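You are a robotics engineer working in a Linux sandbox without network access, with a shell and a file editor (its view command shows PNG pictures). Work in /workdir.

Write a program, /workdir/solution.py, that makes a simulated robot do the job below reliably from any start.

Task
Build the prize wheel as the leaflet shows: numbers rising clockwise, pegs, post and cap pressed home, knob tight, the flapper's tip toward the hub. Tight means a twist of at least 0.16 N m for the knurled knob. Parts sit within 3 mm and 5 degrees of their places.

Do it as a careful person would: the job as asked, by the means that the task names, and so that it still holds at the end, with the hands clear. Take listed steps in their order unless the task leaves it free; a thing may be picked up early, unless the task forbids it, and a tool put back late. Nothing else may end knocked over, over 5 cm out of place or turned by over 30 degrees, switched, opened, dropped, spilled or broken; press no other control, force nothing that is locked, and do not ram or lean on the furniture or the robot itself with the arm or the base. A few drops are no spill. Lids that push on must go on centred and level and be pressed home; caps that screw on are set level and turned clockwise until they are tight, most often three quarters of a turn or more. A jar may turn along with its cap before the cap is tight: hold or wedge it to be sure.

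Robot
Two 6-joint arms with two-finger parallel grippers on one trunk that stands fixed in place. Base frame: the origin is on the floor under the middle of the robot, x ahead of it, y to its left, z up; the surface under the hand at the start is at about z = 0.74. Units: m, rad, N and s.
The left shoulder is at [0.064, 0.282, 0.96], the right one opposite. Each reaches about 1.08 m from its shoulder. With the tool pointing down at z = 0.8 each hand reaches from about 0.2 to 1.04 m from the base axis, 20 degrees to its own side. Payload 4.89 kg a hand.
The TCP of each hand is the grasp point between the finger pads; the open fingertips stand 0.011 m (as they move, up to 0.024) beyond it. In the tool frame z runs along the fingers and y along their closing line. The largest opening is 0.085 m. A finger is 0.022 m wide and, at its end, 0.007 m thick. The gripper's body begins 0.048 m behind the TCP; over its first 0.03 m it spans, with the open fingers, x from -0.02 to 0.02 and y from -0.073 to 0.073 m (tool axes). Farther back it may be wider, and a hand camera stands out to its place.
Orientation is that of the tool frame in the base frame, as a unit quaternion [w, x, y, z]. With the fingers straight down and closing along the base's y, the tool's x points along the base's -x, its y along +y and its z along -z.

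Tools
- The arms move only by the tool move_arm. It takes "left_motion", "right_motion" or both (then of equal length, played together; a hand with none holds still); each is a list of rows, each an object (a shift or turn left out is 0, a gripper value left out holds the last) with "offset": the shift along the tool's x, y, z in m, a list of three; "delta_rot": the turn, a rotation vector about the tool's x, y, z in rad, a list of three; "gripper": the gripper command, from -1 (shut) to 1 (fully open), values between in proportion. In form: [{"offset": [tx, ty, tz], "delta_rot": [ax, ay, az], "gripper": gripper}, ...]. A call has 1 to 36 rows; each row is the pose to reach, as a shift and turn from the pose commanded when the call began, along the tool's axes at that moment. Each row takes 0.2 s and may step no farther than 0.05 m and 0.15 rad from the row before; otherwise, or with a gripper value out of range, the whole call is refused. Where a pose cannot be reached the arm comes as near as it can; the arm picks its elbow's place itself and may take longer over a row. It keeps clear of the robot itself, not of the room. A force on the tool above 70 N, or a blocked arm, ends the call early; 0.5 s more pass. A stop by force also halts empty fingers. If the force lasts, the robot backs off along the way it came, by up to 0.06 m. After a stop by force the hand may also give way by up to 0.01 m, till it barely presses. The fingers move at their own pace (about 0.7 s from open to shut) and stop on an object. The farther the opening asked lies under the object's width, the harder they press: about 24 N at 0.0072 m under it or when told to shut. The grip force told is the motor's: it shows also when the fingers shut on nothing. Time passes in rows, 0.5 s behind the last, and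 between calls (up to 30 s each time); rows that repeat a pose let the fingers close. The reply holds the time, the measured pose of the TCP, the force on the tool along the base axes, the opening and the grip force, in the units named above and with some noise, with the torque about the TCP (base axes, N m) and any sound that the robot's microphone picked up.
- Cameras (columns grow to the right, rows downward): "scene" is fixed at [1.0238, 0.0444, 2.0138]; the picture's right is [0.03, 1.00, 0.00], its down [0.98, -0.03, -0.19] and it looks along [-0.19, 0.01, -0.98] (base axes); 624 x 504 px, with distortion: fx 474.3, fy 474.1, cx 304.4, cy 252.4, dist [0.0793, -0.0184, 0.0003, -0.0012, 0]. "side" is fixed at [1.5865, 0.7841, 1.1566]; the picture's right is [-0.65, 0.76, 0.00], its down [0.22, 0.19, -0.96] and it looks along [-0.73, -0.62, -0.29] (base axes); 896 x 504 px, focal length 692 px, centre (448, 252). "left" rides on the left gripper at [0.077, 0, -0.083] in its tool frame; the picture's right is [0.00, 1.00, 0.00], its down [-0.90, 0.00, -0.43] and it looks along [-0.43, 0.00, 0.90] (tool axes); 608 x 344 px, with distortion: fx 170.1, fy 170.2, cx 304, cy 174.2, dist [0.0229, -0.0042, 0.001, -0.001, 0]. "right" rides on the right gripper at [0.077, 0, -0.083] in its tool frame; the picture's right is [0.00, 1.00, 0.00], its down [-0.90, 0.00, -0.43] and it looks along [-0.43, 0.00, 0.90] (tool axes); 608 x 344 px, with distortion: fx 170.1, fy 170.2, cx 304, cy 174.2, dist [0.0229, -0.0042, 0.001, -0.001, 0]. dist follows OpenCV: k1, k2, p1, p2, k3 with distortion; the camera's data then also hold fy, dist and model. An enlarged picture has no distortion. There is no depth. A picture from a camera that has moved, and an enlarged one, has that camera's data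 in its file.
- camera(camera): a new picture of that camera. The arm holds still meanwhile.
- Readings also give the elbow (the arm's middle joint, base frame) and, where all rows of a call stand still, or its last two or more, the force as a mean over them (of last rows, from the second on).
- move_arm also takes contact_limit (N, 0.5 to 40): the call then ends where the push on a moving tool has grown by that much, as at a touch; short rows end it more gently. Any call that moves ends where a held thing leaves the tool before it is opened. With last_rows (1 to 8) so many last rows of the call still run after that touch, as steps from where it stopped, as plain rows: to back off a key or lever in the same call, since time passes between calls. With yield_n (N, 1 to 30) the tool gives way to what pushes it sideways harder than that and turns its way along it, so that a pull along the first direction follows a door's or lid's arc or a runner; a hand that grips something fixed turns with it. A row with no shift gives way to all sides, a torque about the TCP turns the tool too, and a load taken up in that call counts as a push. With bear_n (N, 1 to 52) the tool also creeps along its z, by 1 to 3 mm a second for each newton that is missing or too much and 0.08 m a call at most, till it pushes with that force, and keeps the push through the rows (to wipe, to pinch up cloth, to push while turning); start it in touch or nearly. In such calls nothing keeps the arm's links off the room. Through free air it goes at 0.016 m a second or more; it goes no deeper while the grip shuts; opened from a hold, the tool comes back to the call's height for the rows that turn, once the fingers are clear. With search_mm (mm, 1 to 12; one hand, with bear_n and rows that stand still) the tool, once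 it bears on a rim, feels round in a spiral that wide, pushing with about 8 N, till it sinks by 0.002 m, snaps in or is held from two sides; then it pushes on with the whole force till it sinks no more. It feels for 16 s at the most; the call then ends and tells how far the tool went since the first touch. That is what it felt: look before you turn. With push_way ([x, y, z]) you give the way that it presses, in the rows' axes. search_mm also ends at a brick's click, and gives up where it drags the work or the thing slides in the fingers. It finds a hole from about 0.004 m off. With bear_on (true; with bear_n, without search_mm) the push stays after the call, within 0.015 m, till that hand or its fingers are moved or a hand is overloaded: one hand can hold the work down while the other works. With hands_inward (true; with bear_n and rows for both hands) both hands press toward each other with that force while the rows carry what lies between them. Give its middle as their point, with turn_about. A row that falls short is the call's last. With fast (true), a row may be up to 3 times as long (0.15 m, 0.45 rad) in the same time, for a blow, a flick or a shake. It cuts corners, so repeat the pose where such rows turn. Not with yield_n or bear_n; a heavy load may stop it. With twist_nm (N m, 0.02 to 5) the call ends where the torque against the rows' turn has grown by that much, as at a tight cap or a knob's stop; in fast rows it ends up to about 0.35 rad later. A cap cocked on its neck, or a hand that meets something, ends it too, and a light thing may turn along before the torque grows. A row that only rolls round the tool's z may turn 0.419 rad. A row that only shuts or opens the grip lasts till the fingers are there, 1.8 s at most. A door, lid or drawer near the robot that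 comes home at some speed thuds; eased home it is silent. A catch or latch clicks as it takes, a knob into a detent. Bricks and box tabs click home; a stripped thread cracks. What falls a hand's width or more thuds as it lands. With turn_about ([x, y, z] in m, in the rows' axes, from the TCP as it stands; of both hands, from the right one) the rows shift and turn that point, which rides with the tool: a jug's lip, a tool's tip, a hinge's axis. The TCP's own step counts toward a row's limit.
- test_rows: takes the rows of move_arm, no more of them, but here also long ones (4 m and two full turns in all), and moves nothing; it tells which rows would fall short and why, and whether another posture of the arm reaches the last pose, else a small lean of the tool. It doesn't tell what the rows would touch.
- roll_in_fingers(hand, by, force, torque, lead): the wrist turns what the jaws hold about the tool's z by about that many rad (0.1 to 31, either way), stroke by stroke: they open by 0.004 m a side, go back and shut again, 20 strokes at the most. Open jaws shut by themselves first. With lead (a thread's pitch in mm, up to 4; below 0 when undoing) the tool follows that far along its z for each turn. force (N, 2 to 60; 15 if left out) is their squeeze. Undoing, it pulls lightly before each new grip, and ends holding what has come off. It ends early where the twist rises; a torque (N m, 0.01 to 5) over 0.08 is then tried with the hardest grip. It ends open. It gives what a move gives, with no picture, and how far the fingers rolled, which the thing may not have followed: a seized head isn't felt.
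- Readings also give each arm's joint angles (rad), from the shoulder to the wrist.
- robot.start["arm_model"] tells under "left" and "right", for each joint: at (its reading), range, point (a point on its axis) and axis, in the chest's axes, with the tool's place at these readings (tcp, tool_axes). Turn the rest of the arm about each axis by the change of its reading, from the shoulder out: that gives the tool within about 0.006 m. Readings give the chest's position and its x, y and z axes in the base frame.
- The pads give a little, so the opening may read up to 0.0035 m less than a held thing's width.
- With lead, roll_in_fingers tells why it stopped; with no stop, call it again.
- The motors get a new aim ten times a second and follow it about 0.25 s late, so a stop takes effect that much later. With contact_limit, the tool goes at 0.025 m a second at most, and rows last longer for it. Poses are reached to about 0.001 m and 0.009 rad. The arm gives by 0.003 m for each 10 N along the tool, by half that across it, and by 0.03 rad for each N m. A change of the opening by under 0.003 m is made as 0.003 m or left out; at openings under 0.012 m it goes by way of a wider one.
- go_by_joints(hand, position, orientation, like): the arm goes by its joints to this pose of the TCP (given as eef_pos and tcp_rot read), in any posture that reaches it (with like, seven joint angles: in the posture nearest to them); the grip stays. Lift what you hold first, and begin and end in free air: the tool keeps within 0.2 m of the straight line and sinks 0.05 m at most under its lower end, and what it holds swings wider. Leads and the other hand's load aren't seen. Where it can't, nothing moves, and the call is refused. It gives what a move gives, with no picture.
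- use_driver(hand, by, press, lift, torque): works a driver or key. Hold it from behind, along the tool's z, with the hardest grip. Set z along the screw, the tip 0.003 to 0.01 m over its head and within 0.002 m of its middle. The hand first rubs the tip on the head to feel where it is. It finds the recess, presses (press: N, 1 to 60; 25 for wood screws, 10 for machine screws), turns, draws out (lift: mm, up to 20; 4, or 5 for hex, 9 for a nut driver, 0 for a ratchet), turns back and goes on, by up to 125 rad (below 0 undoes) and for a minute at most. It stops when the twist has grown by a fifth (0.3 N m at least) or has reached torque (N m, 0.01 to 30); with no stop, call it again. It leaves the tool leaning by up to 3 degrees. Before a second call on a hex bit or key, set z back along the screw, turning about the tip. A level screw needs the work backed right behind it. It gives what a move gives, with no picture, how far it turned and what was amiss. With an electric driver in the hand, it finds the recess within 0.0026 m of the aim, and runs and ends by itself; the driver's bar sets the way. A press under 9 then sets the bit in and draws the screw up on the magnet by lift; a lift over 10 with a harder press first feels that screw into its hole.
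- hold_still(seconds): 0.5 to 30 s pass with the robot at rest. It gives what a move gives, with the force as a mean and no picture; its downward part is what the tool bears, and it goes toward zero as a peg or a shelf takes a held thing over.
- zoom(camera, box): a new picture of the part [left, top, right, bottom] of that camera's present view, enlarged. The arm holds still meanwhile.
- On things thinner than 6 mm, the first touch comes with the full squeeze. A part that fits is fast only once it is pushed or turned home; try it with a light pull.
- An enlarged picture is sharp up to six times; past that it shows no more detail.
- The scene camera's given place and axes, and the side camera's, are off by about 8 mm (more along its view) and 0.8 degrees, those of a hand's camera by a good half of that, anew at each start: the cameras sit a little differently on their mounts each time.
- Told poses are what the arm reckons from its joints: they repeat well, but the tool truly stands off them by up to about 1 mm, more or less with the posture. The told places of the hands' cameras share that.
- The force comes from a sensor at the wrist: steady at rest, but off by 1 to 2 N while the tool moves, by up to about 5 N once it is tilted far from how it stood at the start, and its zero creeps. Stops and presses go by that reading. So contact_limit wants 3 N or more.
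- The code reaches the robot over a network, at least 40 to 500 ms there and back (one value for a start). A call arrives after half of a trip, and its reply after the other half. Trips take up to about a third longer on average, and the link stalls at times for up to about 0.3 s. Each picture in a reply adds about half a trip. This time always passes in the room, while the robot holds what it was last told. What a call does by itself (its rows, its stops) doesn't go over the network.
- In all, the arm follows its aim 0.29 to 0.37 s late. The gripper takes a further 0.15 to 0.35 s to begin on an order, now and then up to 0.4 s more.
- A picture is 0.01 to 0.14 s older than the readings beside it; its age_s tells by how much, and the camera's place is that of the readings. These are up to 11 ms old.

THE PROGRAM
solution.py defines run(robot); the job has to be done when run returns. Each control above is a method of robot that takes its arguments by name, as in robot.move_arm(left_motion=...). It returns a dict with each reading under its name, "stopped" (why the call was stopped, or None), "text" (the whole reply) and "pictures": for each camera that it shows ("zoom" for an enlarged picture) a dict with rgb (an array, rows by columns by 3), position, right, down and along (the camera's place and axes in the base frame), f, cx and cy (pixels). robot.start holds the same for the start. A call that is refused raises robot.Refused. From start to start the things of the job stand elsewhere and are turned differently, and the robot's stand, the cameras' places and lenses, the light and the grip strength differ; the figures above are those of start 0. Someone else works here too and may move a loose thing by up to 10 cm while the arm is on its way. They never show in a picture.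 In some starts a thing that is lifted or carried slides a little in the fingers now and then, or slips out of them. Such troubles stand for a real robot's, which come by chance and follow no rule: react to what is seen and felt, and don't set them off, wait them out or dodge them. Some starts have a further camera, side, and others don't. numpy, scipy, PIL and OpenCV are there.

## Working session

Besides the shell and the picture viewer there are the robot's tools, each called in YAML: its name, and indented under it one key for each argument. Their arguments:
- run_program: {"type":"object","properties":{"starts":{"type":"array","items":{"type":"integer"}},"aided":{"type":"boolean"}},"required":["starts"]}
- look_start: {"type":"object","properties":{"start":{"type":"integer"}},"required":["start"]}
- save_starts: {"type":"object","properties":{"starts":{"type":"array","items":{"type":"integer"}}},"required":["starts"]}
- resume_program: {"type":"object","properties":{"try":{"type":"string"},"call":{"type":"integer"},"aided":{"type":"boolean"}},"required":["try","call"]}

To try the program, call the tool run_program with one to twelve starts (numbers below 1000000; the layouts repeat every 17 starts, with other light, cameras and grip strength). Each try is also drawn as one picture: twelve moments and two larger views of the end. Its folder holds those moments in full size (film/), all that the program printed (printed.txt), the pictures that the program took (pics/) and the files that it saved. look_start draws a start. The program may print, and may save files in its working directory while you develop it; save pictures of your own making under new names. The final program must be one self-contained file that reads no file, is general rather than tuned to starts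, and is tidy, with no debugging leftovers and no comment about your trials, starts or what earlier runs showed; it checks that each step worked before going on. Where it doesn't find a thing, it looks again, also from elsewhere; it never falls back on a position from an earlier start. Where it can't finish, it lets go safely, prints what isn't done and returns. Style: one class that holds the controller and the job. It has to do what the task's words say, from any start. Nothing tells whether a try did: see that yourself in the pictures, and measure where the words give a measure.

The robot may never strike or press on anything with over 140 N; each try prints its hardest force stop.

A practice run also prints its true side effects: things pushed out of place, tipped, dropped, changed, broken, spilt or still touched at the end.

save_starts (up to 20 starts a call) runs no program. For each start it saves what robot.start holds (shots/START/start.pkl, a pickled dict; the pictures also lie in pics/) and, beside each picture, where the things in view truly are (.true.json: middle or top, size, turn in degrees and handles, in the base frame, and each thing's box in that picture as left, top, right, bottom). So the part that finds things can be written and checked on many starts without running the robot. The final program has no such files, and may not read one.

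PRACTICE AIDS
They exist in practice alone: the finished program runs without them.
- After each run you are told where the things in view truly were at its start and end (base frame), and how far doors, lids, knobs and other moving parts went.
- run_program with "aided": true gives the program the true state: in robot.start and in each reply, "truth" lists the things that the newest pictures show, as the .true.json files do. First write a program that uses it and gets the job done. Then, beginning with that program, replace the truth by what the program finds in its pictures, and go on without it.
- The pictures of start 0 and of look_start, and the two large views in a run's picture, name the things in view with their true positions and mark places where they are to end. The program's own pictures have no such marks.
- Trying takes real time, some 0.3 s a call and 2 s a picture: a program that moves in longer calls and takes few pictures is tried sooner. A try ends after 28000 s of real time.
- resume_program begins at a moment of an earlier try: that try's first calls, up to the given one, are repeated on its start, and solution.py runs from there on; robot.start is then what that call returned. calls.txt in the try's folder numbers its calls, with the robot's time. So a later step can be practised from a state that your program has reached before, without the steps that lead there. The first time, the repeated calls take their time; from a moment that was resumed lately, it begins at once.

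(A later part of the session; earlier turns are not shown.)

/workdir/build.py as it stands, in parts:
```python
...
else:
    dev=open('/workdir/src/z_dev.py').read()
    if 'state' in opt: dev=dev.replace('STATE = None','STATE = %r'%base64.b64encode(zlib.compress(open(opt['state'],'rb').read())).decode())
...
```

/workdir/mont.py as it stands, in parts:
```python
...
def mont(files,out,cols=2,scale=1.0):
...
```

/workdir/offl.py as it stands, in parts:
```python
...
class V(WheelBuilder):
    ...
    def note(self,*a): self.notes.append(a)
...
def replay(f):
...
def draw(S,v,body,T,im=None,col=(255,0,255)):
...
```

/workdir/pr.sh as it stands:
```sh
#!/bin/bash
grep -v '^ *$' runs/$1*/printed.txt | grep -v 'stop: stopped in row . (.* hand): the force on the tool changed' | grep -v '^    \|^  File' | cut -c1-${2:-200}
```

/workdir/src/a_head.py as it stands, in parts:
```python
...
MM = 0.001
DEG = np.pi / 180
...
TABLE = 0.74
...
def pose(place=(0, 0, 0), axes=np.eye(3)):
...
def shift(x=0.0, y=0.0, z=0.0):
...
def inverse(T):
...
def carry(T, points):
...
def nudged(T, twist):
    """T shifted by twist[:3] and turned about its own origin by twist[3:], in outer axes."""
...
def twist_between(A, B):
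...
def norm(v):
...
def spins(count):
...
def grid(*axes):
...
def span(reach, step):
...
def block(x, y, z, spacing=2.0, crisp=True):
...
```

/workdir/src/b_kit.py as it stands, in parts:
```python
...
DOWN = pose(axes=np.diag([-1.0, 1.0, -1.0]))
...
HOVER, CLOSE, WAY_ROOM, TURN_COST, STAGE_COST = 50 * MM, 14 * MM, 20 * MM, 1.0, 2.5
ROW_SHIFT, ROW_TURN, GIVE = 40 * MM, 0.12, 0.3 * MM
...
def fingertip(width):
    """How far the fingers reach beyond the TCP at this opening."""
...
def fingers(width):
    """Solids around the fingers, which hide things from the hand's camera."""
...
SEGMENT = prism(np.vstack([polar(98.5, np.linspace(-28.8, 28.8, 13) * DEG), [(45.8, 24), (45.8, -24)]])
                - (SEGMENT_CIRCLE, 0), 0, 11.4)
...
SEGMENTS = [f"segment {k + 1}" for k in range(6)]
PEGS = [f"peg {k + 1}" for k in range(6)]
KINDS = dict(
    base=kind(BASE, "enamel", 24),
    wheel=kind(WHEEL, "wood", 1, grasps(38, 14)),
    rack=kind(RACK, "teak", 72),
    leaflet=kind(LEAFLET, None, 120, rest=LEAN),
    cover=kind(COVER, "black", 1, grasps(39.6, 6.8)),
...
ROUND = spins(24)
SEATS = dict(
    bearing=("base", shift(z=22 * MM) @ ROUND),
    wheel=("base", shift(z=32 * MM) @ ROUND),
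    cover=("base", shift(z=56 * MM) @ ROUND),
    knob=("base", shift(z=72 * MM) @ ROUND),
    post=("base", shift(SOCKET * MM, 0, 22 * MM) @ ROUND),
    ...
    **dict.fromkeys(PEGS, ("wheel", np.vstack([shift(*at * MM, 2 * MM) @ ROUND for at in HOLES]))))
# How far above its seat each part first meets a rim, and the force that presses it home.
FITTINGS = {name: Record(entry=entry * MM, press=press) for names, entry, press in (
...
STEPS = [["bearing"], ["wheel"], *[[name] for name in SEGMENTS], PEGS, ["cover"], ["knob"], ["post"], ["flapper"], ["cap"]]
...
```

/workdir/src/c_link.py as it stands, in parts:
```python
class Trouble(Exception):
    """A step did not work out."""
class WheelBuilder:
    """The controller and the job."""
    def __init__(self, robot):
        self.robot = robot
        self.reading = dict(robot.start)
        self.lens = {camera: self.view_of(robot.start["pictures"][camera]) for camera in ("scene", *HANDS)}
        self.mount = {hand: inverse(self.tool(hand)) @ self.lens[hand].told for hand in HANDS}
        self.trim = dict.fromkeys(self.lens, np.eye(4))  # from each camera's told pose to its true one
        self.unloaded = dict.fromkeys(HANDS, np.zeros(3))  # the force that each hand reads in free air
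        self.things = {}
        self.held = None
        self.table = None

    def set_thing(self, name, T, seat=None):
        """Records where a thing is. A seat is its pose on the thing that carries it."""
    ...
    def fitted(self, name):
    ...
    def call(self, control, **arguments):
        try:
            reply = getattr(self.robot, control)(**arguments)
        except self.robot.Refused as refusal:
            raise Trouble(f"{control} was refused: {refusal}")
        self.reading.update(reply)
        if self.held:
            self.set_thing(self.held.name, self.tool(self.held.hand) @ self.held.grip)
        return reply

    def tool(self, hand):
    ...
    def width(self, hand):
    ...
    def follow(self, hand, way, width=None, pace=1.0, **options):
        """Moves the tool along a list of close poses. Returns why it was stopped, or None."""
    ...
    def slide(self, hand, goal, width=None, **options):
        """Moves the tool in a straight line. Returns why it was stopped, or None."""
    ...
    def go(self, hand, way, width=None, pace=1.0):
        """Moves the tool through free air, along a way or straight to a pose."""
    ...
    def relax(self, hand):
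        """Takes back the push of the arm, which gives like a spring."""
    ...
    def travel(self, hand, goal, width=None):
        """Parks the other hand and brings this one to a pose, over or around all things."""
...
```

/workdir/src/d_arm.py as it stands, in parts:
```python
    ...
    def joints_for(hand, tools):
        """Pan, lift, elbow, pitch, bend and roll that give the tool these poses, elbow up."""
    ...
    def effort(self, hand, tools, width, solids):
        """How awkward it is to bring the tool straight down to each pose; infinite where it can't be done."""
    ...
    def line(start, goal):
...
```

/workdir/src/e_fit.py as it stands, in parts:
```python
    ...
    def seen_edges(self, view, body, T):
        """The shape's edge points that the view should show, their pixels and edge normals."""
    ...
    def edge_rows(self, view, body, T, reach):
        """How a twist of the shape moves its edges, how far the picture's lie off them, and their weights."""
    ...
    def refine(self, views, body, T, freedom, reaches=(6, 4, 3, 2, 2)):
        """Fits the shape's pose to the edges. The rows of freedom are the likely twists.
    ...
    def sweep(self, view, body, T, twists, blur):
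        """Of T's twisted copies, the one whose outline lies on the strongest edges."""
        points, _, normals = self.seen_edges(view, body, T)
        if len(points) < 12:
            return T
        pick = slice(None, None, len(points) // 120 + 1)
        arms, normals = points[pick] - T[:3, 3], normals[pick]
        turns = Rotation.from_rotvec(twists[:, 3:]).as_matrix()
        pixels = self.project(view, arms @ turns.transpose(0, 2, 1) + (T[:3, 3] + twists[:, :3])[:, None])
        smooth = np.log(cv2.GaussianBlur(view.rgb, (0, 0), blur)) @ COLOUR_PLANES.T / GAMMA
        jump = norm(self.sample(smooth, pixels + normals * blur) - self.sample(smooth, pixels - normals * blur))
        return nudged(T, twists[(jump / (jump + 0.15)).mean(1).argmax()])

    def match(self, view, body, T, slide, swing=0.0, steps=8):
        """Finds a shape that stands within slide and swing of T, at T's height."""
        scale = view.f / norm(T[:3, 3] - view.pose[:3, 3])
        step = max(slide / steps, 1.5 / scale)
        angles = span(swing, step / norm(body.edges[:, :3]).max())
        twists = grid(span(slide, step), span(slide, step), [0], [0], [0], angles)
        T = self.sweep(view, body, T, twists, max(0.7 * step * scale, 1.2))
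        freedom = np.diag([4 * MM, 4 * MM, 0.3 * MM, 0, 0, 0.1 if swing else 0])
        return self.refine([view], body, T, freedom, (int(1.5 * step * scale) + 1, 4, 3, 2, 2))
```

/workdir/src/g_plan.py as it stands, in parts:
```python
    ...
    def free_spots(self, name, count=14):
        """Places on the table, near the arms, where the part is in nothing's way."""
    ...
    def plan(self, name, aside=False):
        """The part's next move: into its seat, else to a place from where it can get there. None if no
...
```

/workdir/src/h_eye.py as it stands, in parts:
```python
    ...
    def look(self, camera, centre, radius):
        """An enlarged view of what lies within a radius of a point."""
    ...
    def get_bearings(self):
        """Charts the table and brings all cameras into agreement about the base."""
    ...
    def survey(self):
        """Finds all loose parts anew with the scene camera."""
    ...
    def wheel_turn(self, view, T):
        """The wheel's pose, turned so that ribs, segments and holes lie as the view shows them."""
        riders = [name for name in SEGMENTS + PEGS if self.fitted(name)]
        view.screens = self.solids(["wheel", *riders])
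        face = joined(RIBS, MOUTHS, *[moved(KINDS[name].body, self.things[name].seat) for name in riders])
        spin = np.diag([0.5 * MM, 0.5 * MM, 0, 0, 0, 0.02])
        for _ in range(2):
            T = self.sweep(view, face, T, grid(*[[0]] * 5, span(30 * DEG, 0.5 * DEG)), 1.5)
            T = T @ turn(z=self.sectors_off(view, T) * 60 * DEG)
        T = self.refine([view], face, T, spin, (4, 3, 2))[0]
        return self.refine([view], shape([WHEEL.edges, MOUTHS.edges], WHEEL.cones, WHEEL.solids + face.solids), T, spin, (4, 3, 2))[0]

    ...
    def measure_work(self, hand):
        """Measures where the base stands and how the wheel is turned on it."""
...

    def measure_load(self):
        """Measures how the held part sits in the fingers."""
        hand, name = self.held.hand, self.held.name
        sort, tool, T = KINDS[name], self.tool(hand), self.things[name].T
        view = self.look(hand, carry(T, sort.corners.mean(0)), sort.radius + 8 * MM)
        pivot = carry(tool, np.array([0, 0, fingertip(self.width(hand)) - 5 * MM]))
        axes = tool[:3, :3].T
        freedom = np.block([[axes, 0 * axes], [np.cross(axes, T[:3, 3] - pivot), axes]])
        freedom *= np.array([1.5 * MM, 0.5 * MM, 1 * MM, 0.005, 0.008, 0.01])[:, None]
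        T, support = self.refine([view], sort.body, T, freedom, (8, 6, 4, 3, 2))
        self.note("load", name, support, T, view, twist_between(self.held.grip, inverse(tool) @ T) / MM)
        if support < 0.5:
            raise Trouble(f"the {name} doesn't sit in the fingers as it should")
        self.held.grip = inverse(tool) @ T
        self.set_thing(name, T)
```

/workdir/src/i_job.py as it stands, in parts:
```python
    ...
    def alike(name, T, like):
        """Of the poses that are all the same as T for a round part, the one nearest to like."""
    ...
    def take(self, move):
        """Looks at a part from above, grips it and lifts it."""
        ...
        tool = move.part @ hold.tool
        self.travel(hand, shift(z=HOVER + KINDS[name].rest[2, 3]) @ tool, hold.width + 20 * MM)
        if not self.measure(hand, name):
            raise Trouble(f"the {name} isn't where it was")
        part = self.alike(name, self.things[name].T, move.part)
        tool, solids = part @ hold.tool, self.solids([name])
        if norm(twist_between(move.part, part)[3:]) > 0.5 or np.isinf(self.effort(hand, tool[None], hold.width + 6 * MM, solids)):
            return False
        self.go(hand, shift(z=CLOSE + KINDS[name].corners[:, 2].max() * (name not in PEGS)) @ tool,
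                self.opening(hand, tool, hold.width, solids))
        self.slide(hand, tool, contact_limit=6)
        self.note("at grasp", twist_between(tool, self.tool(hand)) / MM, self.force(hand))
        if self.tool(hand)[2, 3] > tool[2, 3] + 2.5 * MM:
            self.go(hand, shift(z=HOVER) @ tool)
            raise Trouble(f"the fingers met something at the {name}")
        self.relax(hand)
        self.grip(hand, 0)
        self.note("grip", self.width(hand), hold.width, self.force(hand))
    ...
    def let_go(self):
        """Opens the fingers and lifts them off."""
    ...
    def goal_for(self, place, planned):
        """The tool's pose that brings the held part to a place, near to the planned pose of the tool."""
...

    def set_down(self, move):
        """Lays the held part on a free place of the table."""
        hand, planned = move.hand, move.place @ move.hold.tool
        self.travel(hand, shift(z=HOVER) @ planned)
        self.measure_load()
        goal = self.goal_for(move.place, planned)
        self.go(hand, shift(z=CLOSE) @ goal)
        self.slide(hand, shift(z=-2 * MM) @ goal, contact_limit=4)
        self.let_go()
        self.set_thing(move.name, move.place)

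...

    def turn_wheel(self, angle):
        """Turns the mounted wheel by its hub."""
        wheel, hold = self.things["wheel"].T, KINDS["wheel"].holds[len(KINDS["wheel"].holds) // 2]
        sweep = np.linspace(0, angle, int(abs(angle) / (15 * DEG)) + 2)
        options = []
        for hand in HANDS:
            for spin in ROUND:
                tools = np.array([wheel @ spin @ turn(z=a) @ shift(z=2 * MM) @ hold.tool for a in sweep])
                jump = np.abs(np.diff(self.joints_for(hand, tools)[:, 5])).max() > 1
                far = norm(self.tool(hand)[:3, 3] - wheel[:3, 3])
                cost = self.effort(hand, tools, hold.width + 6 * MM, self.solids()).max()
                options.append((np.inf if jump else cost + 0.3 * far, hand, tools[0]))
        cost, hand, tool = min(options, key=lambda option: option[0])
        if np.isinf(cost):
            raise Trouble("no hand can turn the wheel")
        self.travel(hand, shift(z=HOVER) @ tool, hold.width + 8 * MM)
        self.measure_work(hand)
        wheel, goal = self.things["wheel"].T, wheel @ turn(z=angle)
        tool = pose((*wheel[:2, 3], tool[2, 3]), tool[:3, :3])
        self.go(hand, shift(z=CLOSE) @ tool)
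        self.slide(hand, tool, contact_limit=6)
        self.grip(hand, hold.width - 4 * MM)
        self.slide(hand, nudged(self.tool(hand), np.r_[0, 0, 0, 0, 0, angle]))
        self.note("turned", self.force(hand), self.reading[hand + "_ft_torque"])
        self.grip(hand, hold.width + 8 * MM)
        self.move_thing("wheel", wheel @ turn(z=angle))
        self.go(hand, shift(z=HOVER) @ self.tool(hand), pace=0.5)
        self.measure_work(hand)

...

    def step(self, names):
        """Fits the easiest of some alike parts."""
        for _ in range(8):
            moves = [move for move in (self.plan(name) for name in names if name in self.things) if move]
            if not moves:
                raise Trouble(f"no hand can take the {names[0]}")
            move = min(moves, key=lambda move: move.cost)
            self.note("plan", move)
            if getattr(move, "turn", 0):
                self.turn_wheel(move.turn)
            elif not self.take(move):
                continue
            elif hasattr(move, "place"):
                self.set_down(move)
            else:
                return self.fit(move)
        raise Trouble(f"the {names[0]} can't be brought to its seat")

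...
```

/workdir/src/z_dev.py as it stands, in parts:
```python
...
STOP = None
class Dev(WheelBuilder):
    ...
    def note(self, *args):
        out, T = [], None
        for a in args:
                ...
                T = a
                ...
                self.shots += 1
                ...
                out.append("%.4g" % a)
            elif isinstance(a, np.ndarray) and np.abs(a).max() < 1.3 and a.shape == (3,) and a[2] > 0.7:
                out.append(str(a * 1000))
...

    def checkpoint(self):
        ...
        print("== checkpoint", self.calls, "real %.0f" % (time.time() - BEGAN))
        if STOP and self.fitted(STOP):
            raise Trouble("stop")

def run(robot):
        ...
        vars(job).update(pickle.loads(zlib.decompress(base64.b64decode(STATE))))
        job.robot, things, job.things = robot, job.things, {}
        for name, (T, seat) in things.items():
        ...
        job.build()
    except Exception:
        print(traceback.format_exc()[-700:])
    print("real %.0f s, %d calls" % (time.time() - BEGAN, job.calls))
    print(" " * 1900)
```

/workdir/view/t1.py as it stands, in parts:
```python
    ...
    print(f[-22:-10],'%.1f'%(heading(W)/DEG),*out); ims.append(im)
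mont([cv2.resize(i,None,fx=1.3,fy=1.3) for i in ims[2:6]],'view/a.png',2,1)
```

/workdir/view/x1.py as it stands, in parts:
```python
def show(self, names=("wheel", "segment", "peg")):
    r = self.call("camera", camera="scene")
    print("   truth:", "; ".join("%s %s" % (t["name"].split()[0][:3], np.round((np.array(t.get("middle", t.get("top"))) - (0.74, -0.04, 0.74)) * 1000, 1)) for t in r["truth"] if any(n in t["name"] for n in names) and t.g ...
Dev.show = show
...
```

View /workdir/view/b.png

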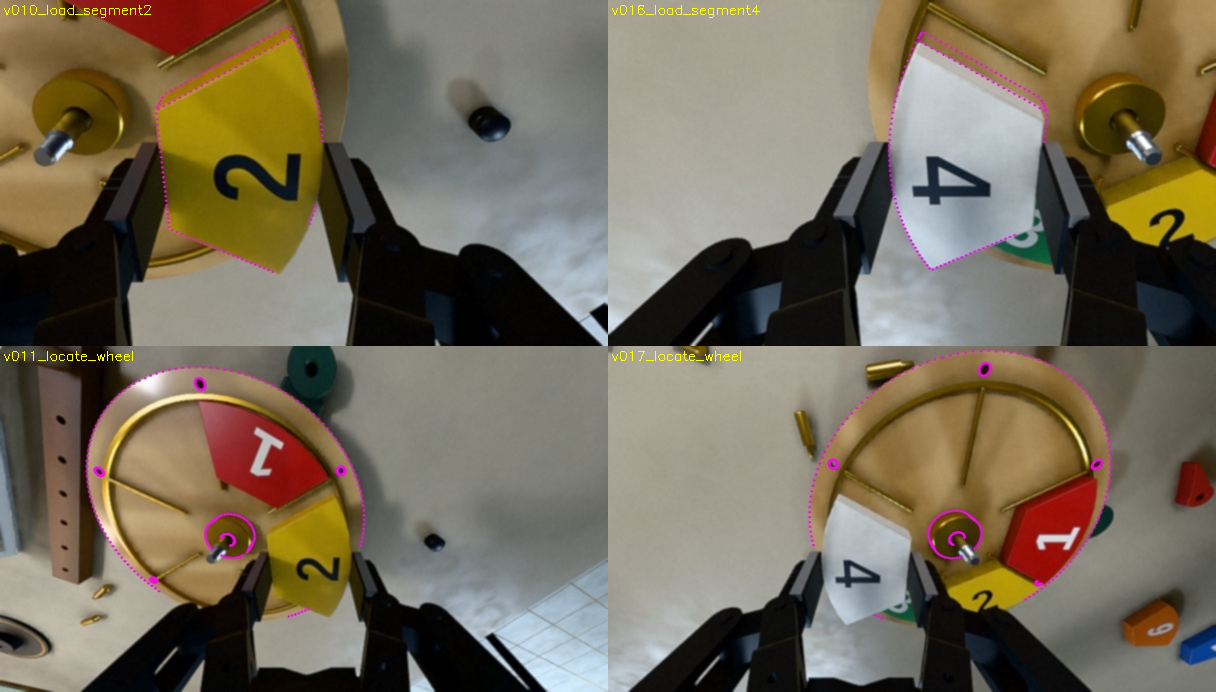

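```bash
cd /workdir; cat > view/t2.py <<'E'
import sys; sys.path.insert(0,'/workdir')
from offl import *
ims=[]
for f in sorted(sum([glob.glob(f'runs/{r}*/v*load_seg*.pkl') for r in sys.argv[1:]],[])):
    S,v,name,T=replay(f); tool=S.tools[S.held.hand]; T0=tool@S.held.grip
    pivot=carry(tool,np.array([0,0,0.017])); axes=tool[:3,:3].T
    F=np.block([[axes,0*axes],[np.cross(axes,T0[:3,3]-pivot),axes]])
    res=[]
    for x,z,a in grid((-6,-3,0,3,6),(-2,0,2,4),(-0.1,0,0.1)):
        T1=nudged(T0,np.array([x*MM,0,z*MM,0,a,0])@F)
        T1,s=S.refine([v],SEGMENT,T1,F*np.array([4*MM,0.5*MM,3*MM,0.01,0.1,0.02])[:,None],(6,4,3,2,2))
        rows,miss,w=S.edge_rows(v,SEGMENT,T1,2)
        res.append((np.mean(w*np.exp(-miss**2/0.8)),s,T1))
    q,s,T1=max(res,key=lambda r:r[0])
    print(f[-22:-4],'%.2f %.2f'%(q,s),twist_between(S.held.grip,inverse(tool)@T1)/MM)
    ims.append(draw(S,v,SEGMENT,T1))
mont([cv2.resize(ims[k][:,100:500],None,fx=2,fy=2,interpolation=cv2.INTER_CUBIC) for k in (1,3)],'view/a.png',2,1)
E
python3 view/t2.py 010 011
```

```text
v007_load_segment1 0.82 0.98 [ 0.213 -0.135 -0.008  0.936 -1.979  1.343]
v010_load_segment2 0.68 0.90 [ -0.622   0.433   0.436  -0.259 -11.9     1.124]
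v013_load_segment3 0.73 0.93 [-0.788  0.499  0.763 -3.282 -5.304 -1.598]
v016_load_segment4 0.65 0.94 [-3.984  0.747  1.345 -7.037  7.324 -7.553]
v019_load_segment5 0.77 0.98 [-0.219  0.297  0.139 -3.93  -3.392 -1.467]
v022_load_segment6 0.64 0.93 [ -0.52    0.525   1.574   2.651 -37.41    2.633]
v022_load_segment6 0.67 0.93 [ -0.198   0.536   1.681   1.947 -34.329   1.726]
```

View /workdir/view/a.png

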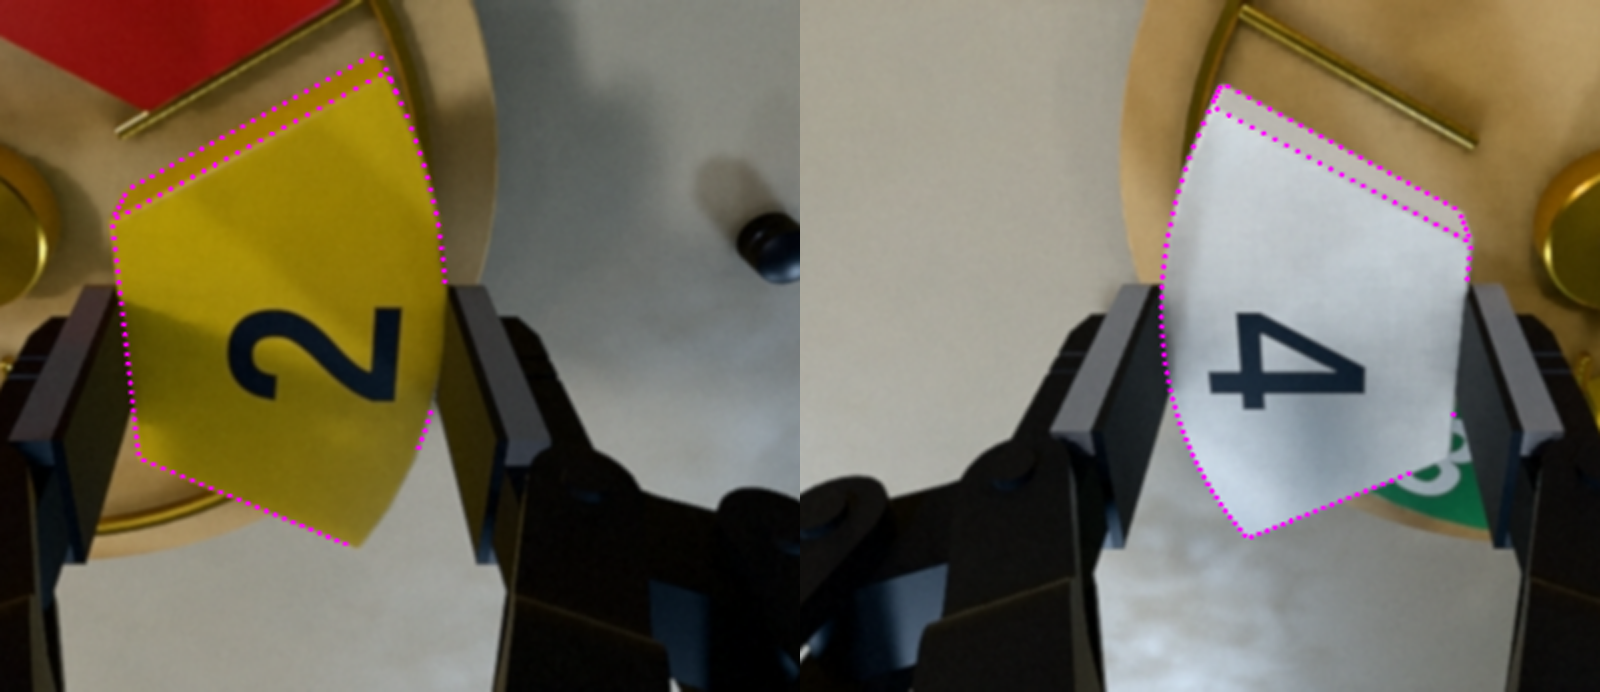

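```bash
cd /workdir; sed -i 's/t.get("middle", t.get("top"))/t["centre"]/g; s/"%s %s" % (t\["name"\].split()\[0\]\[:3\], /"%s t%s %s" % (t["name"].split()[0][:3], t["tilt"], /' view/x1.py; python3 build.py state=runs/011_start0/state0153.pkl stop="peg 4" extra=view/x1.py
```

```text
1406 lines
```

resume_program:
  try: "011_start0"
  call: 153
  aided: true

```text
start 0: the program ran to its end; ended at 355 s after 82 calls; force stops 0; side effects: none; picture: runs/013_start0/film.png
truly, at the start (base frame, m): thrust bearing middle [0.986, 0.152, 0.745], turned -78.0 degrees; wooden wheel middle [0.892, -0.356, 0.752], turned -171.0 degrees; red segment middle [0.587, 0.289, 0.746], turned -137.0 degrees; yellow segment middle [0.529, 0.459, 0.746], turned -18.0 degrees; green segment middle [0.694, 0.461, 0.746], turned -76.0 degrees; white segment middle [0.73, 0.288, 0.746], turned 101.0 degrees; blue segment middle [0.933, 0.394, 0.746], turned 153.0 degrees; orange segment middle [0.903, 0.281, 0.746], turned -147.0 degrees; hub cover middle [0.48, -0.439, 0.748], turned 178.0 degrees; red flapper middle [0.706, 0.197, 0.745], turned 40.0 degrees; brass peg middle [0.805, -0.167, 0.745], turned 94.0 degrees; brass peg middle [0.597, -0.317, 0.745], turned -128.0 degrees; brass peg middle [0.566, 0.095, 0.745], turned 177.0 degrees; brass peg middle [0.668, -0.164, 0.745], turned -170.0 degrees; brass peg middle [0.622, -0.095, 0.745], turned -81.0 degrees; brass peg middle [0.606, -0.248, 0.745], turned 66.0 degrees
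truly, at the end (base frame, m): wooden wheel middle [0.74, -0.04, 0.784], turned -149.0 degrees; red segment middle [0.738, 0.032, 0.79], turned -179.0 degrees; yellow segment middle [0.8, 0.0, 0.792], turned 122.0 degrees; green segment middle [0.804, -0.074, 0.79], turned 60.0 degrees; white segment middle [0.738, -0.112, 0.792], turned -1.0 degrees; blue segment middle [0.678, -0.077, 0.79], turned -60.0 degrees; orange segment middle [0.677, -0.005, 0.79], turned -119.0 degrees; hub cover middle [0.48, -0.439, 0.748], turned 178.0 degrees; red flapper middle [0.706, 0.197, 0.745], turned 40.0 degrees; brass peg middle [0.805, -0.167, 0.745], turned 94.0 degrees; brass peg middle [0.797, -0.134, 0.792], turned -54.0 degrees; brass peg middle [0.566, 0.095, 0.745], turned 177.0 degrees; brass peg middle [0.668, -0.164, 0.745], turned -170.0 degrees; brass peg middle [0.622, -0.095, 0.745], turned -81.0 degrees; brass peg middle [0.688, -0.135, 0.796], turned -131.0 degrees; knurled knob middle [0.636, 0.2, 0.749], turned -81.0 degrees
 72. 54.]; yel t6 [59. 40. 53.]; gre t3 [ 64. -34.  47.]; whi t6 [ -1. -72.  50.]; blu t3 [-61. -38.  51.]; ora t3 [-63.  33.  55.]; bra t7 [ 58. -94.  47.]; bra t3 [-50. -96.  55.]
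[233 352s] pressed peg 4 -10.79 [-200.  400.  700.]
[235 355s] fitted peg 4
== checkpoint 235 real 244
Traceback (most recent call last):
  File "solution.py", line 1382, in run
    job.build()
    ~~~~~~~~~^^
  File "solution.py", line 1302, in build
    self.checkpoint()
    ~~~~~~~~~~~~~~~^^
  File "solution.py", line 1366, in checkpoint
    raise Trouble("stop")
<run_path>.Trouble: stop

real 244 s, 235 calls
```

```bash
cd /workdir; ./pr.sh 013 260| grep -v 'locate\|plan\|at grasp' | sed 's/\. / /g; s/  */ /g' | tail -60
```

```text
== checkpoint 153 real 0
[161 277s] grip 0.0101 0.01 [1100 200 700.]
[164 283s] load peg 6 0.8815 (692.2 -136.5 79.3 h48.3 t0.5) v027 [-0.28 -0.43 0.76 0.3 -0.42 0.32]
[167 286s] over peg 6 [-0.73 -0.08 12.8 3.02 1.04 0.65]
[168 288s] down peg 6 3.09 [0.6 0 1.7] [ 0.47 0.42 3.1 -4.42 -4.23 0.15]
 truth: woo t2 [ 0 0 45.]; red t2 [-4 72 52.]; yel t3 [58 42 55.]; gre t2 [ 65 -32 51.]; whi t3 [ 1 -72 51.]; blu t2 [-60 -40 49.]; ora t2 [-64 32 51.]; bra t1 [-49 -97 55.]
 dz -1.6 [0.7 0.2 3.1] [0.04, -0.11, -0.04] [] ['left_mean force', "right joints allow a turn about the tool's z of", 'right_mean force']
 dz -2.1 [0.5 0 6.6] [0.1, -0.14, -0.01] [] ['left_mean force', "right joints allow a turn about the tool's z of", 'right_mean force']
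 dz -2.5 [0.4 0.2 8.2] [0.14, -0.19, -0.03] [] ['left_mean force', "right joints allow a turn about the tool's z of", 'right_mean force']
 truth: woo t3 [ 0 0 45.]; red t3 [-5 71 55.]; yel t4 [58 42 57.]; gre t3 [ 65 -32 51.]; whi t4 [ 1 -73 50.]; blu t3 [-61 -40 48.]; ora t3 [-64 32 51.]; bra t0 [-48 -97 52.]
 dz -3.8 [ 0.7 -1.4 10.8] [0.17, -0.18, 0.01] [] ['left_mean force', "right joints allow a turn about the tool's z of", 'right_mean force']
 dz -5.6 [ 0.4 0.3 12.4] [0.22, -0.27, -0.07] [] ['left_mean force', "right joints allow a turn about the tool's z of", 'right_mean force']
 dz -7.7 [ 0 -2.1 11.8] [0.25, -0.26, -0.03] [] ['left_mean force', "right joints allow a turn about the tool's z of", 'right_mean force']
 truth: woo t3 [ 0 0 45.]; red t3 [-5 71 55.]; yel t4 [58 42 57.]; gre t3 [ 65 -32 51.]; whi t4 [ 1 -73 50.]; blu t3 [-60 -40 48.]; ora t3 [-64 31 51.]; bra t1 [-48 -98 51.]
 dz -9.6 [-0.1 -1.5 12.7] [0.22, -0.26, -0.06] [] ['left_mean force', "right joints allow a turn about the tool's z of", 'right_mean force']
 dz -10.6 [ 0.8 0.2 15.5] [0.25, -0.17, -0.01] [] ['left_mean force', "right joints allow a turn about the tool's z of", 'right_mean force']
 dz -10.8 [ 0.3 0.3 19.2] [0.28, -0.2, -0.09] [] ['left_mean force', "right joints allow a turn about the tool's z of", 'right_mean force']
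 truth: woo t3 [ 0 0 45.]; red t3 [-5 71 55.]; yel t4 [58 42 57.]; gre t3 [ 65 -32 51.]; whi t4 [ 1 -73 50.]; blu t3 [-60 -40 47.]; ora t3 [-64 31 51.]; bra t1 [-48 -98 51.]
 dz -11.1 [ 0.5 0.8 23.2] [0.38, -0.23, -0.03] [] ['left_mean force', "right joints allow a turn about the tool's z of", 'right_mean force']
 dz -11.1 [ 1.4 -0.8 28.5] [0.41, -0.24, -0.11] [] ['left_mean force', "right joints allow a turn about the tool's z of", 'right_mean force']
 dz -11.2 [ 0.7 1.1 31.1] [0.49, -0.25, -0.06] [] ['left_mean force', "right joints allow a turn about the tool's z of", 'right_mean force']
 truth: woo t4 [ 0 0 45.]; red t4 [-5 71 55.]; yel t5 [58 42 57.]; gre t4 [ 65 -32 51.]; whi t5 [ 1 -73 50.]; blu t4 [-60 -40 47.]; ora t4 [-64 31 51.]; bra t2 [-48 -98 51.]
 truth: woo t4 [ 0 0 45.]; red t4 [-5 71 55.]; yel t5 [58 42 57.]; gre t4 [ 65 -32 51.]; whi t5 [ 1 -73 50.]; blu t4 [-60 -40 47.]; ora t4 [-64 31 51.]; bra t2 [-48 -98 51.]
[187 304s] load peg 6 0.4294 (692.8 -137.2 27.1 h48.5 t1.9) v029 [ 0.06 -0.26 -0.86 0.07 -0.38 1.08]
 truth: woo t3 [ 0 0 45.]; red t3 [-5 72 54.]; yel t4 [58 42 56.]; gre t3 [ 65 -32 51.]; whi t4 [ 1 -73 50.]; blu t3 [-60 -40 48.]; ora t3 [-64 32 51.]; bra t1 [-48 -97 52.]
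[193 308s] pressed peg 6 -5.972 [1 0.2 2.1]
[195 312s] fitted peg 6
== checkpoint 195 real 124
[200 319s] grip 0.0101 0.01 [ 0.6 -0.2 0.2]
[204 327s] load peg 4 0.5964 (800.9 -129.8 79.2 h123.2 t0.1) v031 [ 0.03 0.74 -0.55 -1.74 -4.72 -7.19]
[207 330s] over peg 4 [ 0.45 -0.82 12.74 1.3 2.18 -1.72]
[208 331s] down peg 4 2.819 [-0.7 0.3 1.4] [-0.05 -0.22 2.74 3.66 0.87 -0.98]
 truth: woo t2 [ 0 0 45.]; red t2 [-2 72 53.]; yel t4 [59 41 53.]; gre t2 [ 64 -33 49.]; whi t4 [ -1 -72 51.]; blu t2 [-61 -38 50.]; ora t2 [-63 34 52.]; bra t1 [ 58 -92 55.]; bra t2 [-51 -96 55.]
 dz -1.6 [-0.5 0 1.6] [0.08, -0.14, -0.24] [] ['left_mean force', "right joints allow a turn about the tool's z of", 'right_mean force']
 dz -1.8 [-0.8 0.4 4.8] [0.11, -0.11, -0.22] [] ['left_mean force', "right joints allow a turn about the tool's z of", 'right_mean force']
 dz -2.3 [-1 0.7 7.6] [0.21, -0.06, -0.24] [] ['left_mean force', "right joints allow a turn about the tool's z of", 'right_mean force']
 truth: woo t3 [ 0 0 45.]; red t3 [-3 72 54.]; yel t5 [59 41 54.]; gre t3 [ 65 -33 48.]; whi t5 [ 0 -72 50.]; blu t3 [-61 -39 51.]; ora t3 [-63 33 54.]; bra t2 [ 59 -92 53.]; bra t3 [-50 -97 54.]
 dz -3.8 [-0.5 0.9 10.5] [0.19, -0.11, -0.27] [] ['left_mean force', "right joints allow a turn about the tool's z of", 'right_mean force']
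 dz -4.6 [-0.3 0.2 12.2] [0.2, -0.08, -0.27] [] ['left_mean force', "right joints allow a turn about the tool's z of", 'right_mean force']
 dz -6.3 [ 0.1 0.1 12.5] [0.21, -0.04, -0.23] [] ['left_mean force', "right joints allow a turn about the tool's z of", 'right_mean force']
 truth: woo t3 [ 0 0 45.]; red t3 [-3 72 54.]; yel t6 [59 41 53.]; gre t3 [ 65 -33 48.]; whi t6 [ 0 -73 50.]; blu t3 [-61 -39 51.]; ora t3 [-63 33 54.]; bra t5 [ 59 -93 51.]; bra t3 [-50 -97 55.]
 dz -9.5 [ 0.1 -0.1 9.5] [0.18, -0.11, -0.29] ['heard: snap'] ['heard', 'left_mean force', "right joints allow a turn about the tool's z of", 'right_mean force']
 dz -11.1 [ 0.4 0.2 11.7] [0.19, -0.04, -0.26] [] ['left_mean force', "right joints allow a turn about the tool's z of", 'right_mean force']
 dz -11.6 [-2.3 0 15.9] [0.25, 0.05, -0.23] [] ['left_mean force', "right joints allow a turn about the tool's z of", 'right_mean force']
 truth: woo t3 [ 0 0 45.]; red t3 [-3 72 54.]; yel t6 [59 41 53.]; gre t3 [ 65 -33 47.]; whi t6 [ 0 -73 50.]; blu t3 [-61 -39 52.]; ora t3 [-63 33 55.]; bra t6 [ 59 -93 47.]; bra t4 [-50 -97 55.]
 dz -12.2 [-1.1 -1.9 18.7] [0.26, 0.07, -0.24] [] ['left_mean force', "right joints allow a turn about the tool's z of", 'right_mean force']
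 dz -12.7 [-1 -2.7 22.6] [0.25, 0.1, -0.23] [] ['left_mean force', "right joints allow a turn about the tool's z of", 'right_mean force']
 dz -14.1 [-0.8 -2.9 24 ] [0.26, 0.15, -0.19] [] ['left_mean force', "right joints allow a turn about the tool's z of", 'right_mean force']
 truth: woo t3 [ 0 0 45.]; red t3 [-3 72 55.]; yel t6 [59 41 53.]; gre t3 [ 65 -33 47.]; whi t6 [ 0 -73 50.]; blu t3 [-61 -39 52.]; ora t3 [-63 33 55.]; bra t8 [ 59 -93 47.]; bra t4 [-50 -97 55.]
 truth: woo t3 [ 0 0 45.]; red t3 [-3 72 55.]; yel t6 [59 41 53.]; gre t3 [ 65 -33 47.]; whi t6 [ 0 -73 50.]; blu t3 [-61 -39 52.]; ora t3 [-63 33 55.]; bra t8 [ 59 -93 47.]; bra t4 [-50 -97 55.]
[227 348s] load peg 4 0.6118 (801.2 -133.2 23.0 h122.3 t1.0) v033 [ 0.09 0.79 -0.25 -2.27 -1.48 -10.38]
 truth: woo t3 [ 0 0 45.]; red t3 [-2 72 54.]; yel t6 [59 40 53.]; gre t3 [ 64 -34 47.]; whi t6 [ -1 -72 50.]; blu t3 [-61 -38 51.]; ora t3 [-63 33 55.]; bra t7 [ 58 -94 47.]; bra t3 [-50 -96 55.]
[233 352s] pressed peg 4 -10.79 [-200 400 700.]
[235 355s] fitted peg 4
== checkpoint 235 real 244
Traceback (most recent call last):
<run_path>.Trouble: stop
real 244 s, 235 calls
```

```bash
cd /workdir; python3 - <<'E'
p='/workdir/src/e_fit.py'; s=open(p).read()
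s=s.replace('''        """Of T's twisted copies, the one whose outline lies on the strongest edges."""
        points, _, normals = self.seen_edges(view, body, T)
        if len(points) < 12:
            return T
''','''        """A few of T's twisted copies: those whose outlines lie on the strongest edges, the best first."""
        points, _, normals = self.seen_edges(view, body, T)
        if len(points) < 12:
            return [T]
''')
s=s.replace('''        return nudged(T, twists[(jump / (jump + 0.15)).mean(1).argmax()])
''','''        merit, best = (jump / (jump + 0.15)).mean(1), []
        while len(best) < 4 and merit.max() > 0:
            best.append(merit.argmax())
            merit[norm(pixels - pixels[best[-1]]).mean(1) < 2.5 * blur] = 0
        return [nudged(T, twists[k]) for k in best] or [T]
''')
s=s.replace("T = self.sweep(view, body, T, twists, max(0.7 * step * scale, 1.2))","T = self.sweep(view, body, T, twists, max(0.7 * step * scale, 1.2))[0]")
open(p,'w').write(s)
p='/workdir/src/h_eye.py'; s=open(p).read()
s=s.replace("span(30 * DEG, 0.5 * DEG)), 1.5)","span(30 * DEG, 0.5 * DEG)), 1.5)[0]")
i=s.index('    def measure_load')
s=s[:i]+'''    def fit_load(self, view, tool):
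        """The held part's pose. It may have slid or swung between the pads since it was last seen."""
        body, T = KINDS[self.held.name].body, tool @ self.held.grip
        axes, pivot = tool[:3, :3].T, carry(tool, np.array([0, 0, fingertip(self.held.width) - 5 * MM]))
        moves = np.block([[axes, 0 * axes], [np.cross(axes, T[:3, 3] - pivot), axes]])
        slides = grid(span(10 * MM, 1 * MM), [0], span(9 * MM, 1.5 * MM), [0], span(0.24, 0.06), [0])
        blur = max(0.6 * MM * view.f / norm(pivot - view.pose[:3, 3]), 1.5)
        spin = 0.05 if self.held.name == "flapper" else 0.01
        fits = [self.refine([view], body, T, moves * np.c_[[1 * MM, 0.5 * MM, 0.5 * MM, 0.005, 0.008, spin]], (6, 4, 3, 2, 2))]
        for guess in self.sweep(view, body, T, slides @ moves, blur):
            fits.append(self.refine([view], body, guess, moves * np.c_[[2 * MM, 0.5 * MM, 2 * MM, 0.005, 0.05, spin]], (8, 6, 4, 3, 2, 2)))
        return fits[np.argmax([support + 0.06 * (k == 0) for k, (_, support) in enumerate(fits)])]

    def measure_load(self):
        """Measures how the held part sits in the fingers."""
        hand, name = self.held.hand, self.held.name
        sort, tool = KINDS[name], self.tool(hand)
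        view = self.look(hand, carry(self.things[name].T, sort.corners.mean(0)), 0.7 * sort.radius + 14 * MM)
        T, support = self.fit_load(view, tool)
        self.note("load", name, support, T, view, twist_between(self.held.grip, inverse(tool) @ T) / MM)
        if support < 0.45:
            raise Trouble(f"the {name} doesn't sit in the fingers as it should")
        self.held.grip = inverse(tool) @ T
        self.set_thing(name, T)

    def inspect(self, hand, name):
        """Looks whether a part that was let go lies in its seat. Returns its twist from there."""
        sort, T = KINDS[name], self.things[name].T
        view = self.look(hand, carry(T, sort.corners.mean(0)), sort.radius + 12 * MM)
        view.screens = self.solids([name])
        found, support = self.match(view, sort.body, T, 6 * MM, 0.1 if name in SEGMENTS + ["flapper"] else 0)
        self.note("inspect", name, support, found, view, twist_between(np.eye(4), inverse(T) @ found) / MM)
        if support < 0.45:
            raise Trouble(f"the {name} isn't in its seat")
        return twist_between(T, found)

'''
open(p,'w').write(s)

p='/workdir/src/c_link.py'; s=open(p).read()
s=s.replace('''        self.held = None
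''','''        self.held = None
        self.home = set()  # the parts that are pressed or screwed home
        self.heard = ""
''')
s=s.replace('''        if self.held:
            self.set_thing(self.held.name, self.tool(self.held.hand) @ self.held.grip)
        return reply
''','''        self.heard += str(reply.get("heard", ""))
        if self.held:
            name, hand = self.held.name, self.held.hand
            self.set_thing(name, self.tool(hand) @ self.held.grip)
            if "left the tool" in str(reply.get("stopped")) or self.width(hand) < self.held.width - 5 * MM:
                self.note("DROP", name, self.things[name].T)
                self.held = None
                del self.things[name]
                raise Trouble(f"the {name} slipped out of the fingers")
        return reply
''')
open(p,'w').write(s)

p='/workdir/src/i_job.py'; s=open(p).read()
i=s.index('    def set_down'); j=s.index('    def turn_wheel')
s=s[:i]+'''    def lower(self, place, planned, entry, depth):
        """Lowers the held part onto a place till it touches, with a last look at it just before it can
        meet a rim. Returns how high above the place it stopped."""
        hand, name = self.held.hand, self.held.name
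        self.slide(hand, shift(z=entry + 8 * MM) @ self.goal_for(place, planned), contact_limit=5)
        self.measure_load()
        goal = self.goal_for(place, planned)
        if np.isinf(self.effort(hand, goal[None], self.held.width + 2 * MM, self.solids([name]))):
            raise Trouble(f"the {name} has slid too far in the fingers")
        over = shift(z=entry + 5 * MM) @ goal
        self.follow(hand, [*self.line(self.tool(hand), over), *self.line(over, shift(z=-depth) @ goal)], contact_limit=5)
        self.note("down", name, self.height_over(place) / MM, self.force(hand), twist_between(goal, self.tool(hand)) / MM)
        return self.height_over(place)

    def height_over(self, place):
        return self.things[self.held.name].T[2, 3] - place[2, 3]

    def set_down(self, place):
        """Lays the held part on a free place of the table."""
        name, planned = self.held.name, place @ inverse(self.held.grip)
        self.travel(self.held.hand, shift(z=30 * MM) @ planned)
        self.lower(place, planned, 0, 4 * MM)
        self.let_go()
        self.set_thing(name, place)

    def lay_aside(self):
        """Lays the held part down wherever the hand can do so best."""
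        hand, name = self.held.hand, self.held.name
        places = np.vstack([shift(*spot, TABLE) @ spins(12) @ KINDS[name].rest for spot in self.free_spots(name)])
        costs = self.effort(hand, places @ inverse(self.held.grip), self.held.width + 8 * MM, self.solids([name]))
        self.set_down(places[costs.argmin()])

    def push(self, hand, force, **options):
        """Bears straight down with a force."""
        way = (-self.tool(hand)[2, :3]).tolist()
        rows = self.rows(hand, [self.tool(hand)] * 8)
        reply = self.call("move_arm", **{hand + "_motion": rows}, bear_n=force, push_way=way, **options)
        self.note("push", force, reply["stopped"], self.force(hand), [line for line in reply["text"].splitlines() if "touch" in line or "heard" in line])

    def fit(self, move):
        """Brings the held part into its seat and lets it go."""
        hand, name = move.hand, move.name
        host, fitting = SEATS[name][0], FITTINGS[name]
        for attempt in range(3):
            self.travel(hand, shift(z=fitting.entry + 30 * MM) @ self.things[host].T @ move.seat @ move.hold.tool)
            if name != "wheel":
                self.measure_work(hand)
            place = self.things[host].T @ move.seat
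            self.heard = ""
            height = self.lower(place, place @ move.hold.tool, fitting.entry, 4 * MM)
            if height > fitting.within and attempt:
                self.push(hand, 8, search_mm=4)
                self.relax(hand)
                self.slide(hand, shift(z=-4 * MM - self.height_over(place)) @ self.tool(hand), contact_limit=5)
                height = self.height_over(place)
                self.note("searched", name, height / MM, self.force(hand))
            if height < fitting.within:
                break
            self.go(hand, shift(z=fitting.entry + 30 * MM - height) @ self.tool(hand), pace=0.5)
        else:
            raise Trouble(f"the {name} doesn't go into its seat")
        if fitting.press:
            self.push(hand, 7)
            self.note("stuck", name, self.height_over(place) / MM)
        if name == "knob":
            self.screw(hand, place)
        place = self.alike(name, place, self.things[name].T)
        self.let_go()
        self.set_thing(name, place, inverse(self.things[host].T) @ place)
        if "snap" in self.heard:
            self.home.add(name)
        self.measure_work(hand)
        if name != "wheel":
            self.inspect(hand, name)

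    def screw(self, hand, place):
        self.push(hand, 4)
        self.note("knob at", self.height_over(place) / MM)
        held, self.held = self.held, None
        for _ in range(2):
            reply = self.call("roll_in_fingers", hand=hand, by=25, lead=1.25, torque=0.25, force=30)
            self.note("rolled", (self.tool(hand) @ held.grip)[2, 3] - place[2, 3], self.force(hand), [l for l in reply["text"].splitlines() if ":" not in l or l.split(":")[0] not in self.robot.start or "torque" in l or "time" in l])
        self.held = held
        self.held.width = 0.0326
        self.home.add("knob")

    def press_home(self, name):
        """Presses on a part's top with the shut fingertips till it snaps in."""
        top = shift(z=KINDS[name].corners[:, 2].max()) @ DOWN @ shift(z=-fingertip(0))
        solids = self.solids([name])
        options = [(cost + 0.1 * np.abs(joints - self.joints_for(hand, self.tool(hand))).sum(), hand, spin)
                   for hand in HANDS for tools in [self.things[name].T @ ROUND @ top]
                   for spin, cost, joints in zip(ROUND, self.effort(hand, tools, 0, solids), self.joints_for(hand, tools))]
        cost, hand, spin = min(options, key=lambda option: option[0])
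        if np.isinf(cost):
            raise Trouble(f"no hand can press on the {name}")
        self.travel(hand, shift(z=30 * MM) @ self.things[name].T @ spin @ top, 0)
        self.measure_work(hand)
        tool, self.heard = self.things[name].T @ spin @ top, ""
        self.follow(hand, [*self.line(self.tool(hand), shift(z=14 * MM) @ tool), shift(z=-8 * MM) @ tool], contact_limit=5)
        self.note("touched", name, twist_between(tool, self.tool(hand)) / MM, self.force(hand))
        for force in (20, 32):
            if "snap" not in self.heard:
                self.push(hand, force)
                self.note("pressed", name, twist_between(tool, self.tool(hand)) / MM)
        self.go(hand, shift(z=30 * MM + norm(self.force(hand)) * GIVE) @ tool, pace=0.3)
        self.home.add(name)

'''+s[j:]
i=s.index('    def step(')
s=s[:i]+'''    def advance(self, names):
        """Makes the next move toward fitting the easiest of some alike parts."""
        if not any(name in self.things for name in names):
            raise Trouble(f"the {names[0]} isn't to be seen")
        moves = [move for move in (self.plan(name) for name in names if name in self.things) if move]
        if not moves:
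            raise Trouble(f"no hand can take the {names[0]}")
        move = min(moves, key=lambda move: move.cost)
        self.note("plan", move)
        if getattr(move, "turn", 0):
            self.turn_wheel(move.turn)
        elif self.take(move):
            self.set_down(move.place) if hasattr(move, "place") else self.fit(move)

    def recover(self):
        """Gets the hands clear and empty, and finds the loose parts anew."""
        for hand in HANDS:
            if self.tool(hand)[2, 3] < TABLE + 0.13:
                self.slide(hand, shift(z=HOVER) @ self.tool(hand), pace=0.5)
        if self.held:
            self.lay_aside()
        self.survey()

    def next_move(self):
        """Does the next thing of the leaflet's first open step. Returns whether anything was left to do."""
        for names in STEPS:
            loose = [name for name in names if not self.fitted(name)]
            proud = [name for name in names if FITTINGS[name].press and name not in self.home]
            if loose:
                self.advance(loose)
            elif proud:
                self.press_home(proud[0])
            else:
                continue
            return True
        return False

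    def build(self):
        if self.table is None:
            self.get_bearings()
        troubles, troubled = 0, False
        while troubles < 8:
            try:
                if troubled:
                    self.recover()
                troubled = False
                self.checkpoint()
                if not self.next_move():
                    return
            except Trouble as trouble:
                print("trouble:", trouble)
                troubles, troubled = troubles + 1, True


def run(robot):
    WheelBuilder(robot).build()
'''
s=s.replace('''        self.go(hand, shift(z=CLOSE + KINDS[name].corners[:, 2].max() * (name not in PEGS)) @ tool,
''','''        self.go(hand, shift(z=CLOSE + carry(part, KINDS[name].corners)[:, 2].max() - part[2, 3] - 10 * MM) @ tool,
''')
open(p,'w').write(s)
p='/workdir/src/b_kit.py'; s=open(p).read()
i=s.index('# How far above'); j=s.index('STEPS =')
s=s[:i]+'''# How far above its seat each part first meets a rim, how near it comes under a light touch, and
# whether it has to be pressed home.
FITTINGS = {name: Record(entry=entry * MM, within=within * MM, press=press) for names, entry, within, press in (
    (["bearing"], 62, 4, False), (["wheel"], 52, 4, False), (SEGMENTS, 4, 2.5, False), (PEGS, 10, 5.5, True),
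    (["cover"], 28, 4, False), (["knob"], 12, 14, False), (["post"], 12, 9.5, True), (["flapper"], 18, 4, False),
    (["cap"], 8, 6.5, True)) for name in names}
'''+s[j:]
open(p,'w').write(s)
p='/workdir/src/z_dev.py'; s=open(p).read()
s=s.replace('''        if STOP and self.fitted(STOP):
            raise Trouble("stop")''','''        if STOP and self.fitted(STOP):
            raise KeyboardInterrupt''').replace("    except Exception:\n","    except KeyboardInterrupt:\n        pass\n    except Exception:\n")
s=s.replace("        job.robot, things","        job.home = getattr(job, 'home', set()); job.heard = ''\n        job.robot, things")
s=s.replace("np.abs(a).max() < 1.3 and a.shape == (3,) and a[2] > 0.7","args[0] in ('calibrate', 'adjust') and a.shape == (3,)")
s=s.replace('print(" " * 1900)','print("\\n" * 1900)')
open(p,'w').write(s)
E
cat > t_load.py <<'E'
from offl import *
for f in sorted(sum([glob.glob(f'runs/{r}*/v*load*.pkl') for r in sys.argv[1:]],[])):
    S,v,name,T=replay(f); tool=S.tools[S.held.hand]; t=time.time()
    T1,s=S.fit_load(v,tool)
    print(f[5:8],f[-22:-4],'%.2f'%s,(twist_between(S.held.grip,inverse(tool)@T1)/MM).round(1),'%.2fs'%(time.time()-t))
E
python3 t_load.py 009 010 011 013; python3 build.py state=runs/011_start0/state0153.pkl
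```

```text
009 /v002_load_bearing 0.96 [ 0.1  0.5  0.4 -1.1  3.3  3.3] 0.14s
009 t0/v005_load_wheel 0.99 [-0.5  0.4 -0.1 -4.3  1.6  0. ] 0.10s
009 v007_load_segment1 0.97 [-0.6  0.2 -0.1 -0.9 -2.7  0.6] 0.10s
010 v007_load_segment1 0.98 [ 0.2 -0.1 -0.   0.3 -1.2  1.2] 0.13s
010 v010_load_segment2 0.92 [-0.4  0.4  0.1 -1.  -5.   0.1] 0.11s
010 v013_load_segment3 0.92 [-0.6  0.5  0.4 -0.9  0.  -1.2] 0.07s
010 v016_load_segment4 0.96 [-3.6  0.8  0.8 -1.9 17.2 -6.5] 0.07s
010 v019_load_segment5 0.97 [-0.2  0.3  0.1 -1.3 -1.8 -1.4] 0.09s
010 v022_load_segment6 0.93 [ -0.5   0.5   1.5   0.5 -35.3   2.3] 0.12s
011 v022_load_segment6 0.96 [ 0.6  0.3  0.2 -1.3 -2.8  0.4] 0.11s
011 rt0/v027_load_peg6 0.92 [-0.1  0.   0.5  0.1  0.2 -0.7] 0.08s
011 rt0/v030_load_peg4 0.79 [  5.5   0.4  -6.8  -2.3  38.2 -13.9] 0.07s
011 rt0/v033_load_peg2 0.96 [-0.7  0.1 -0.3 -0.  -4.5  0.1] 0.06s
013 rt0/v027_load_peg6 0.89 [-0.1 -0.4  0.5  0.1 -0.7  1.5] 0.08s
013 rt0/v029_load_peg6 0.69 [ -8.8  -0.5  -7.8   1.2 -42.4  -5.5] 0.08s
013 rt0/v031_load_peg4 0.90 [  5.2   0.2  -7.1  -2.9  34.9 -18.7] 0.08s
013 rt0/v033_load_peg4 0.80 [ 2.6  0.6  6.2 -1.7 92.2 -8.2] 0.07s
1505 lines
```

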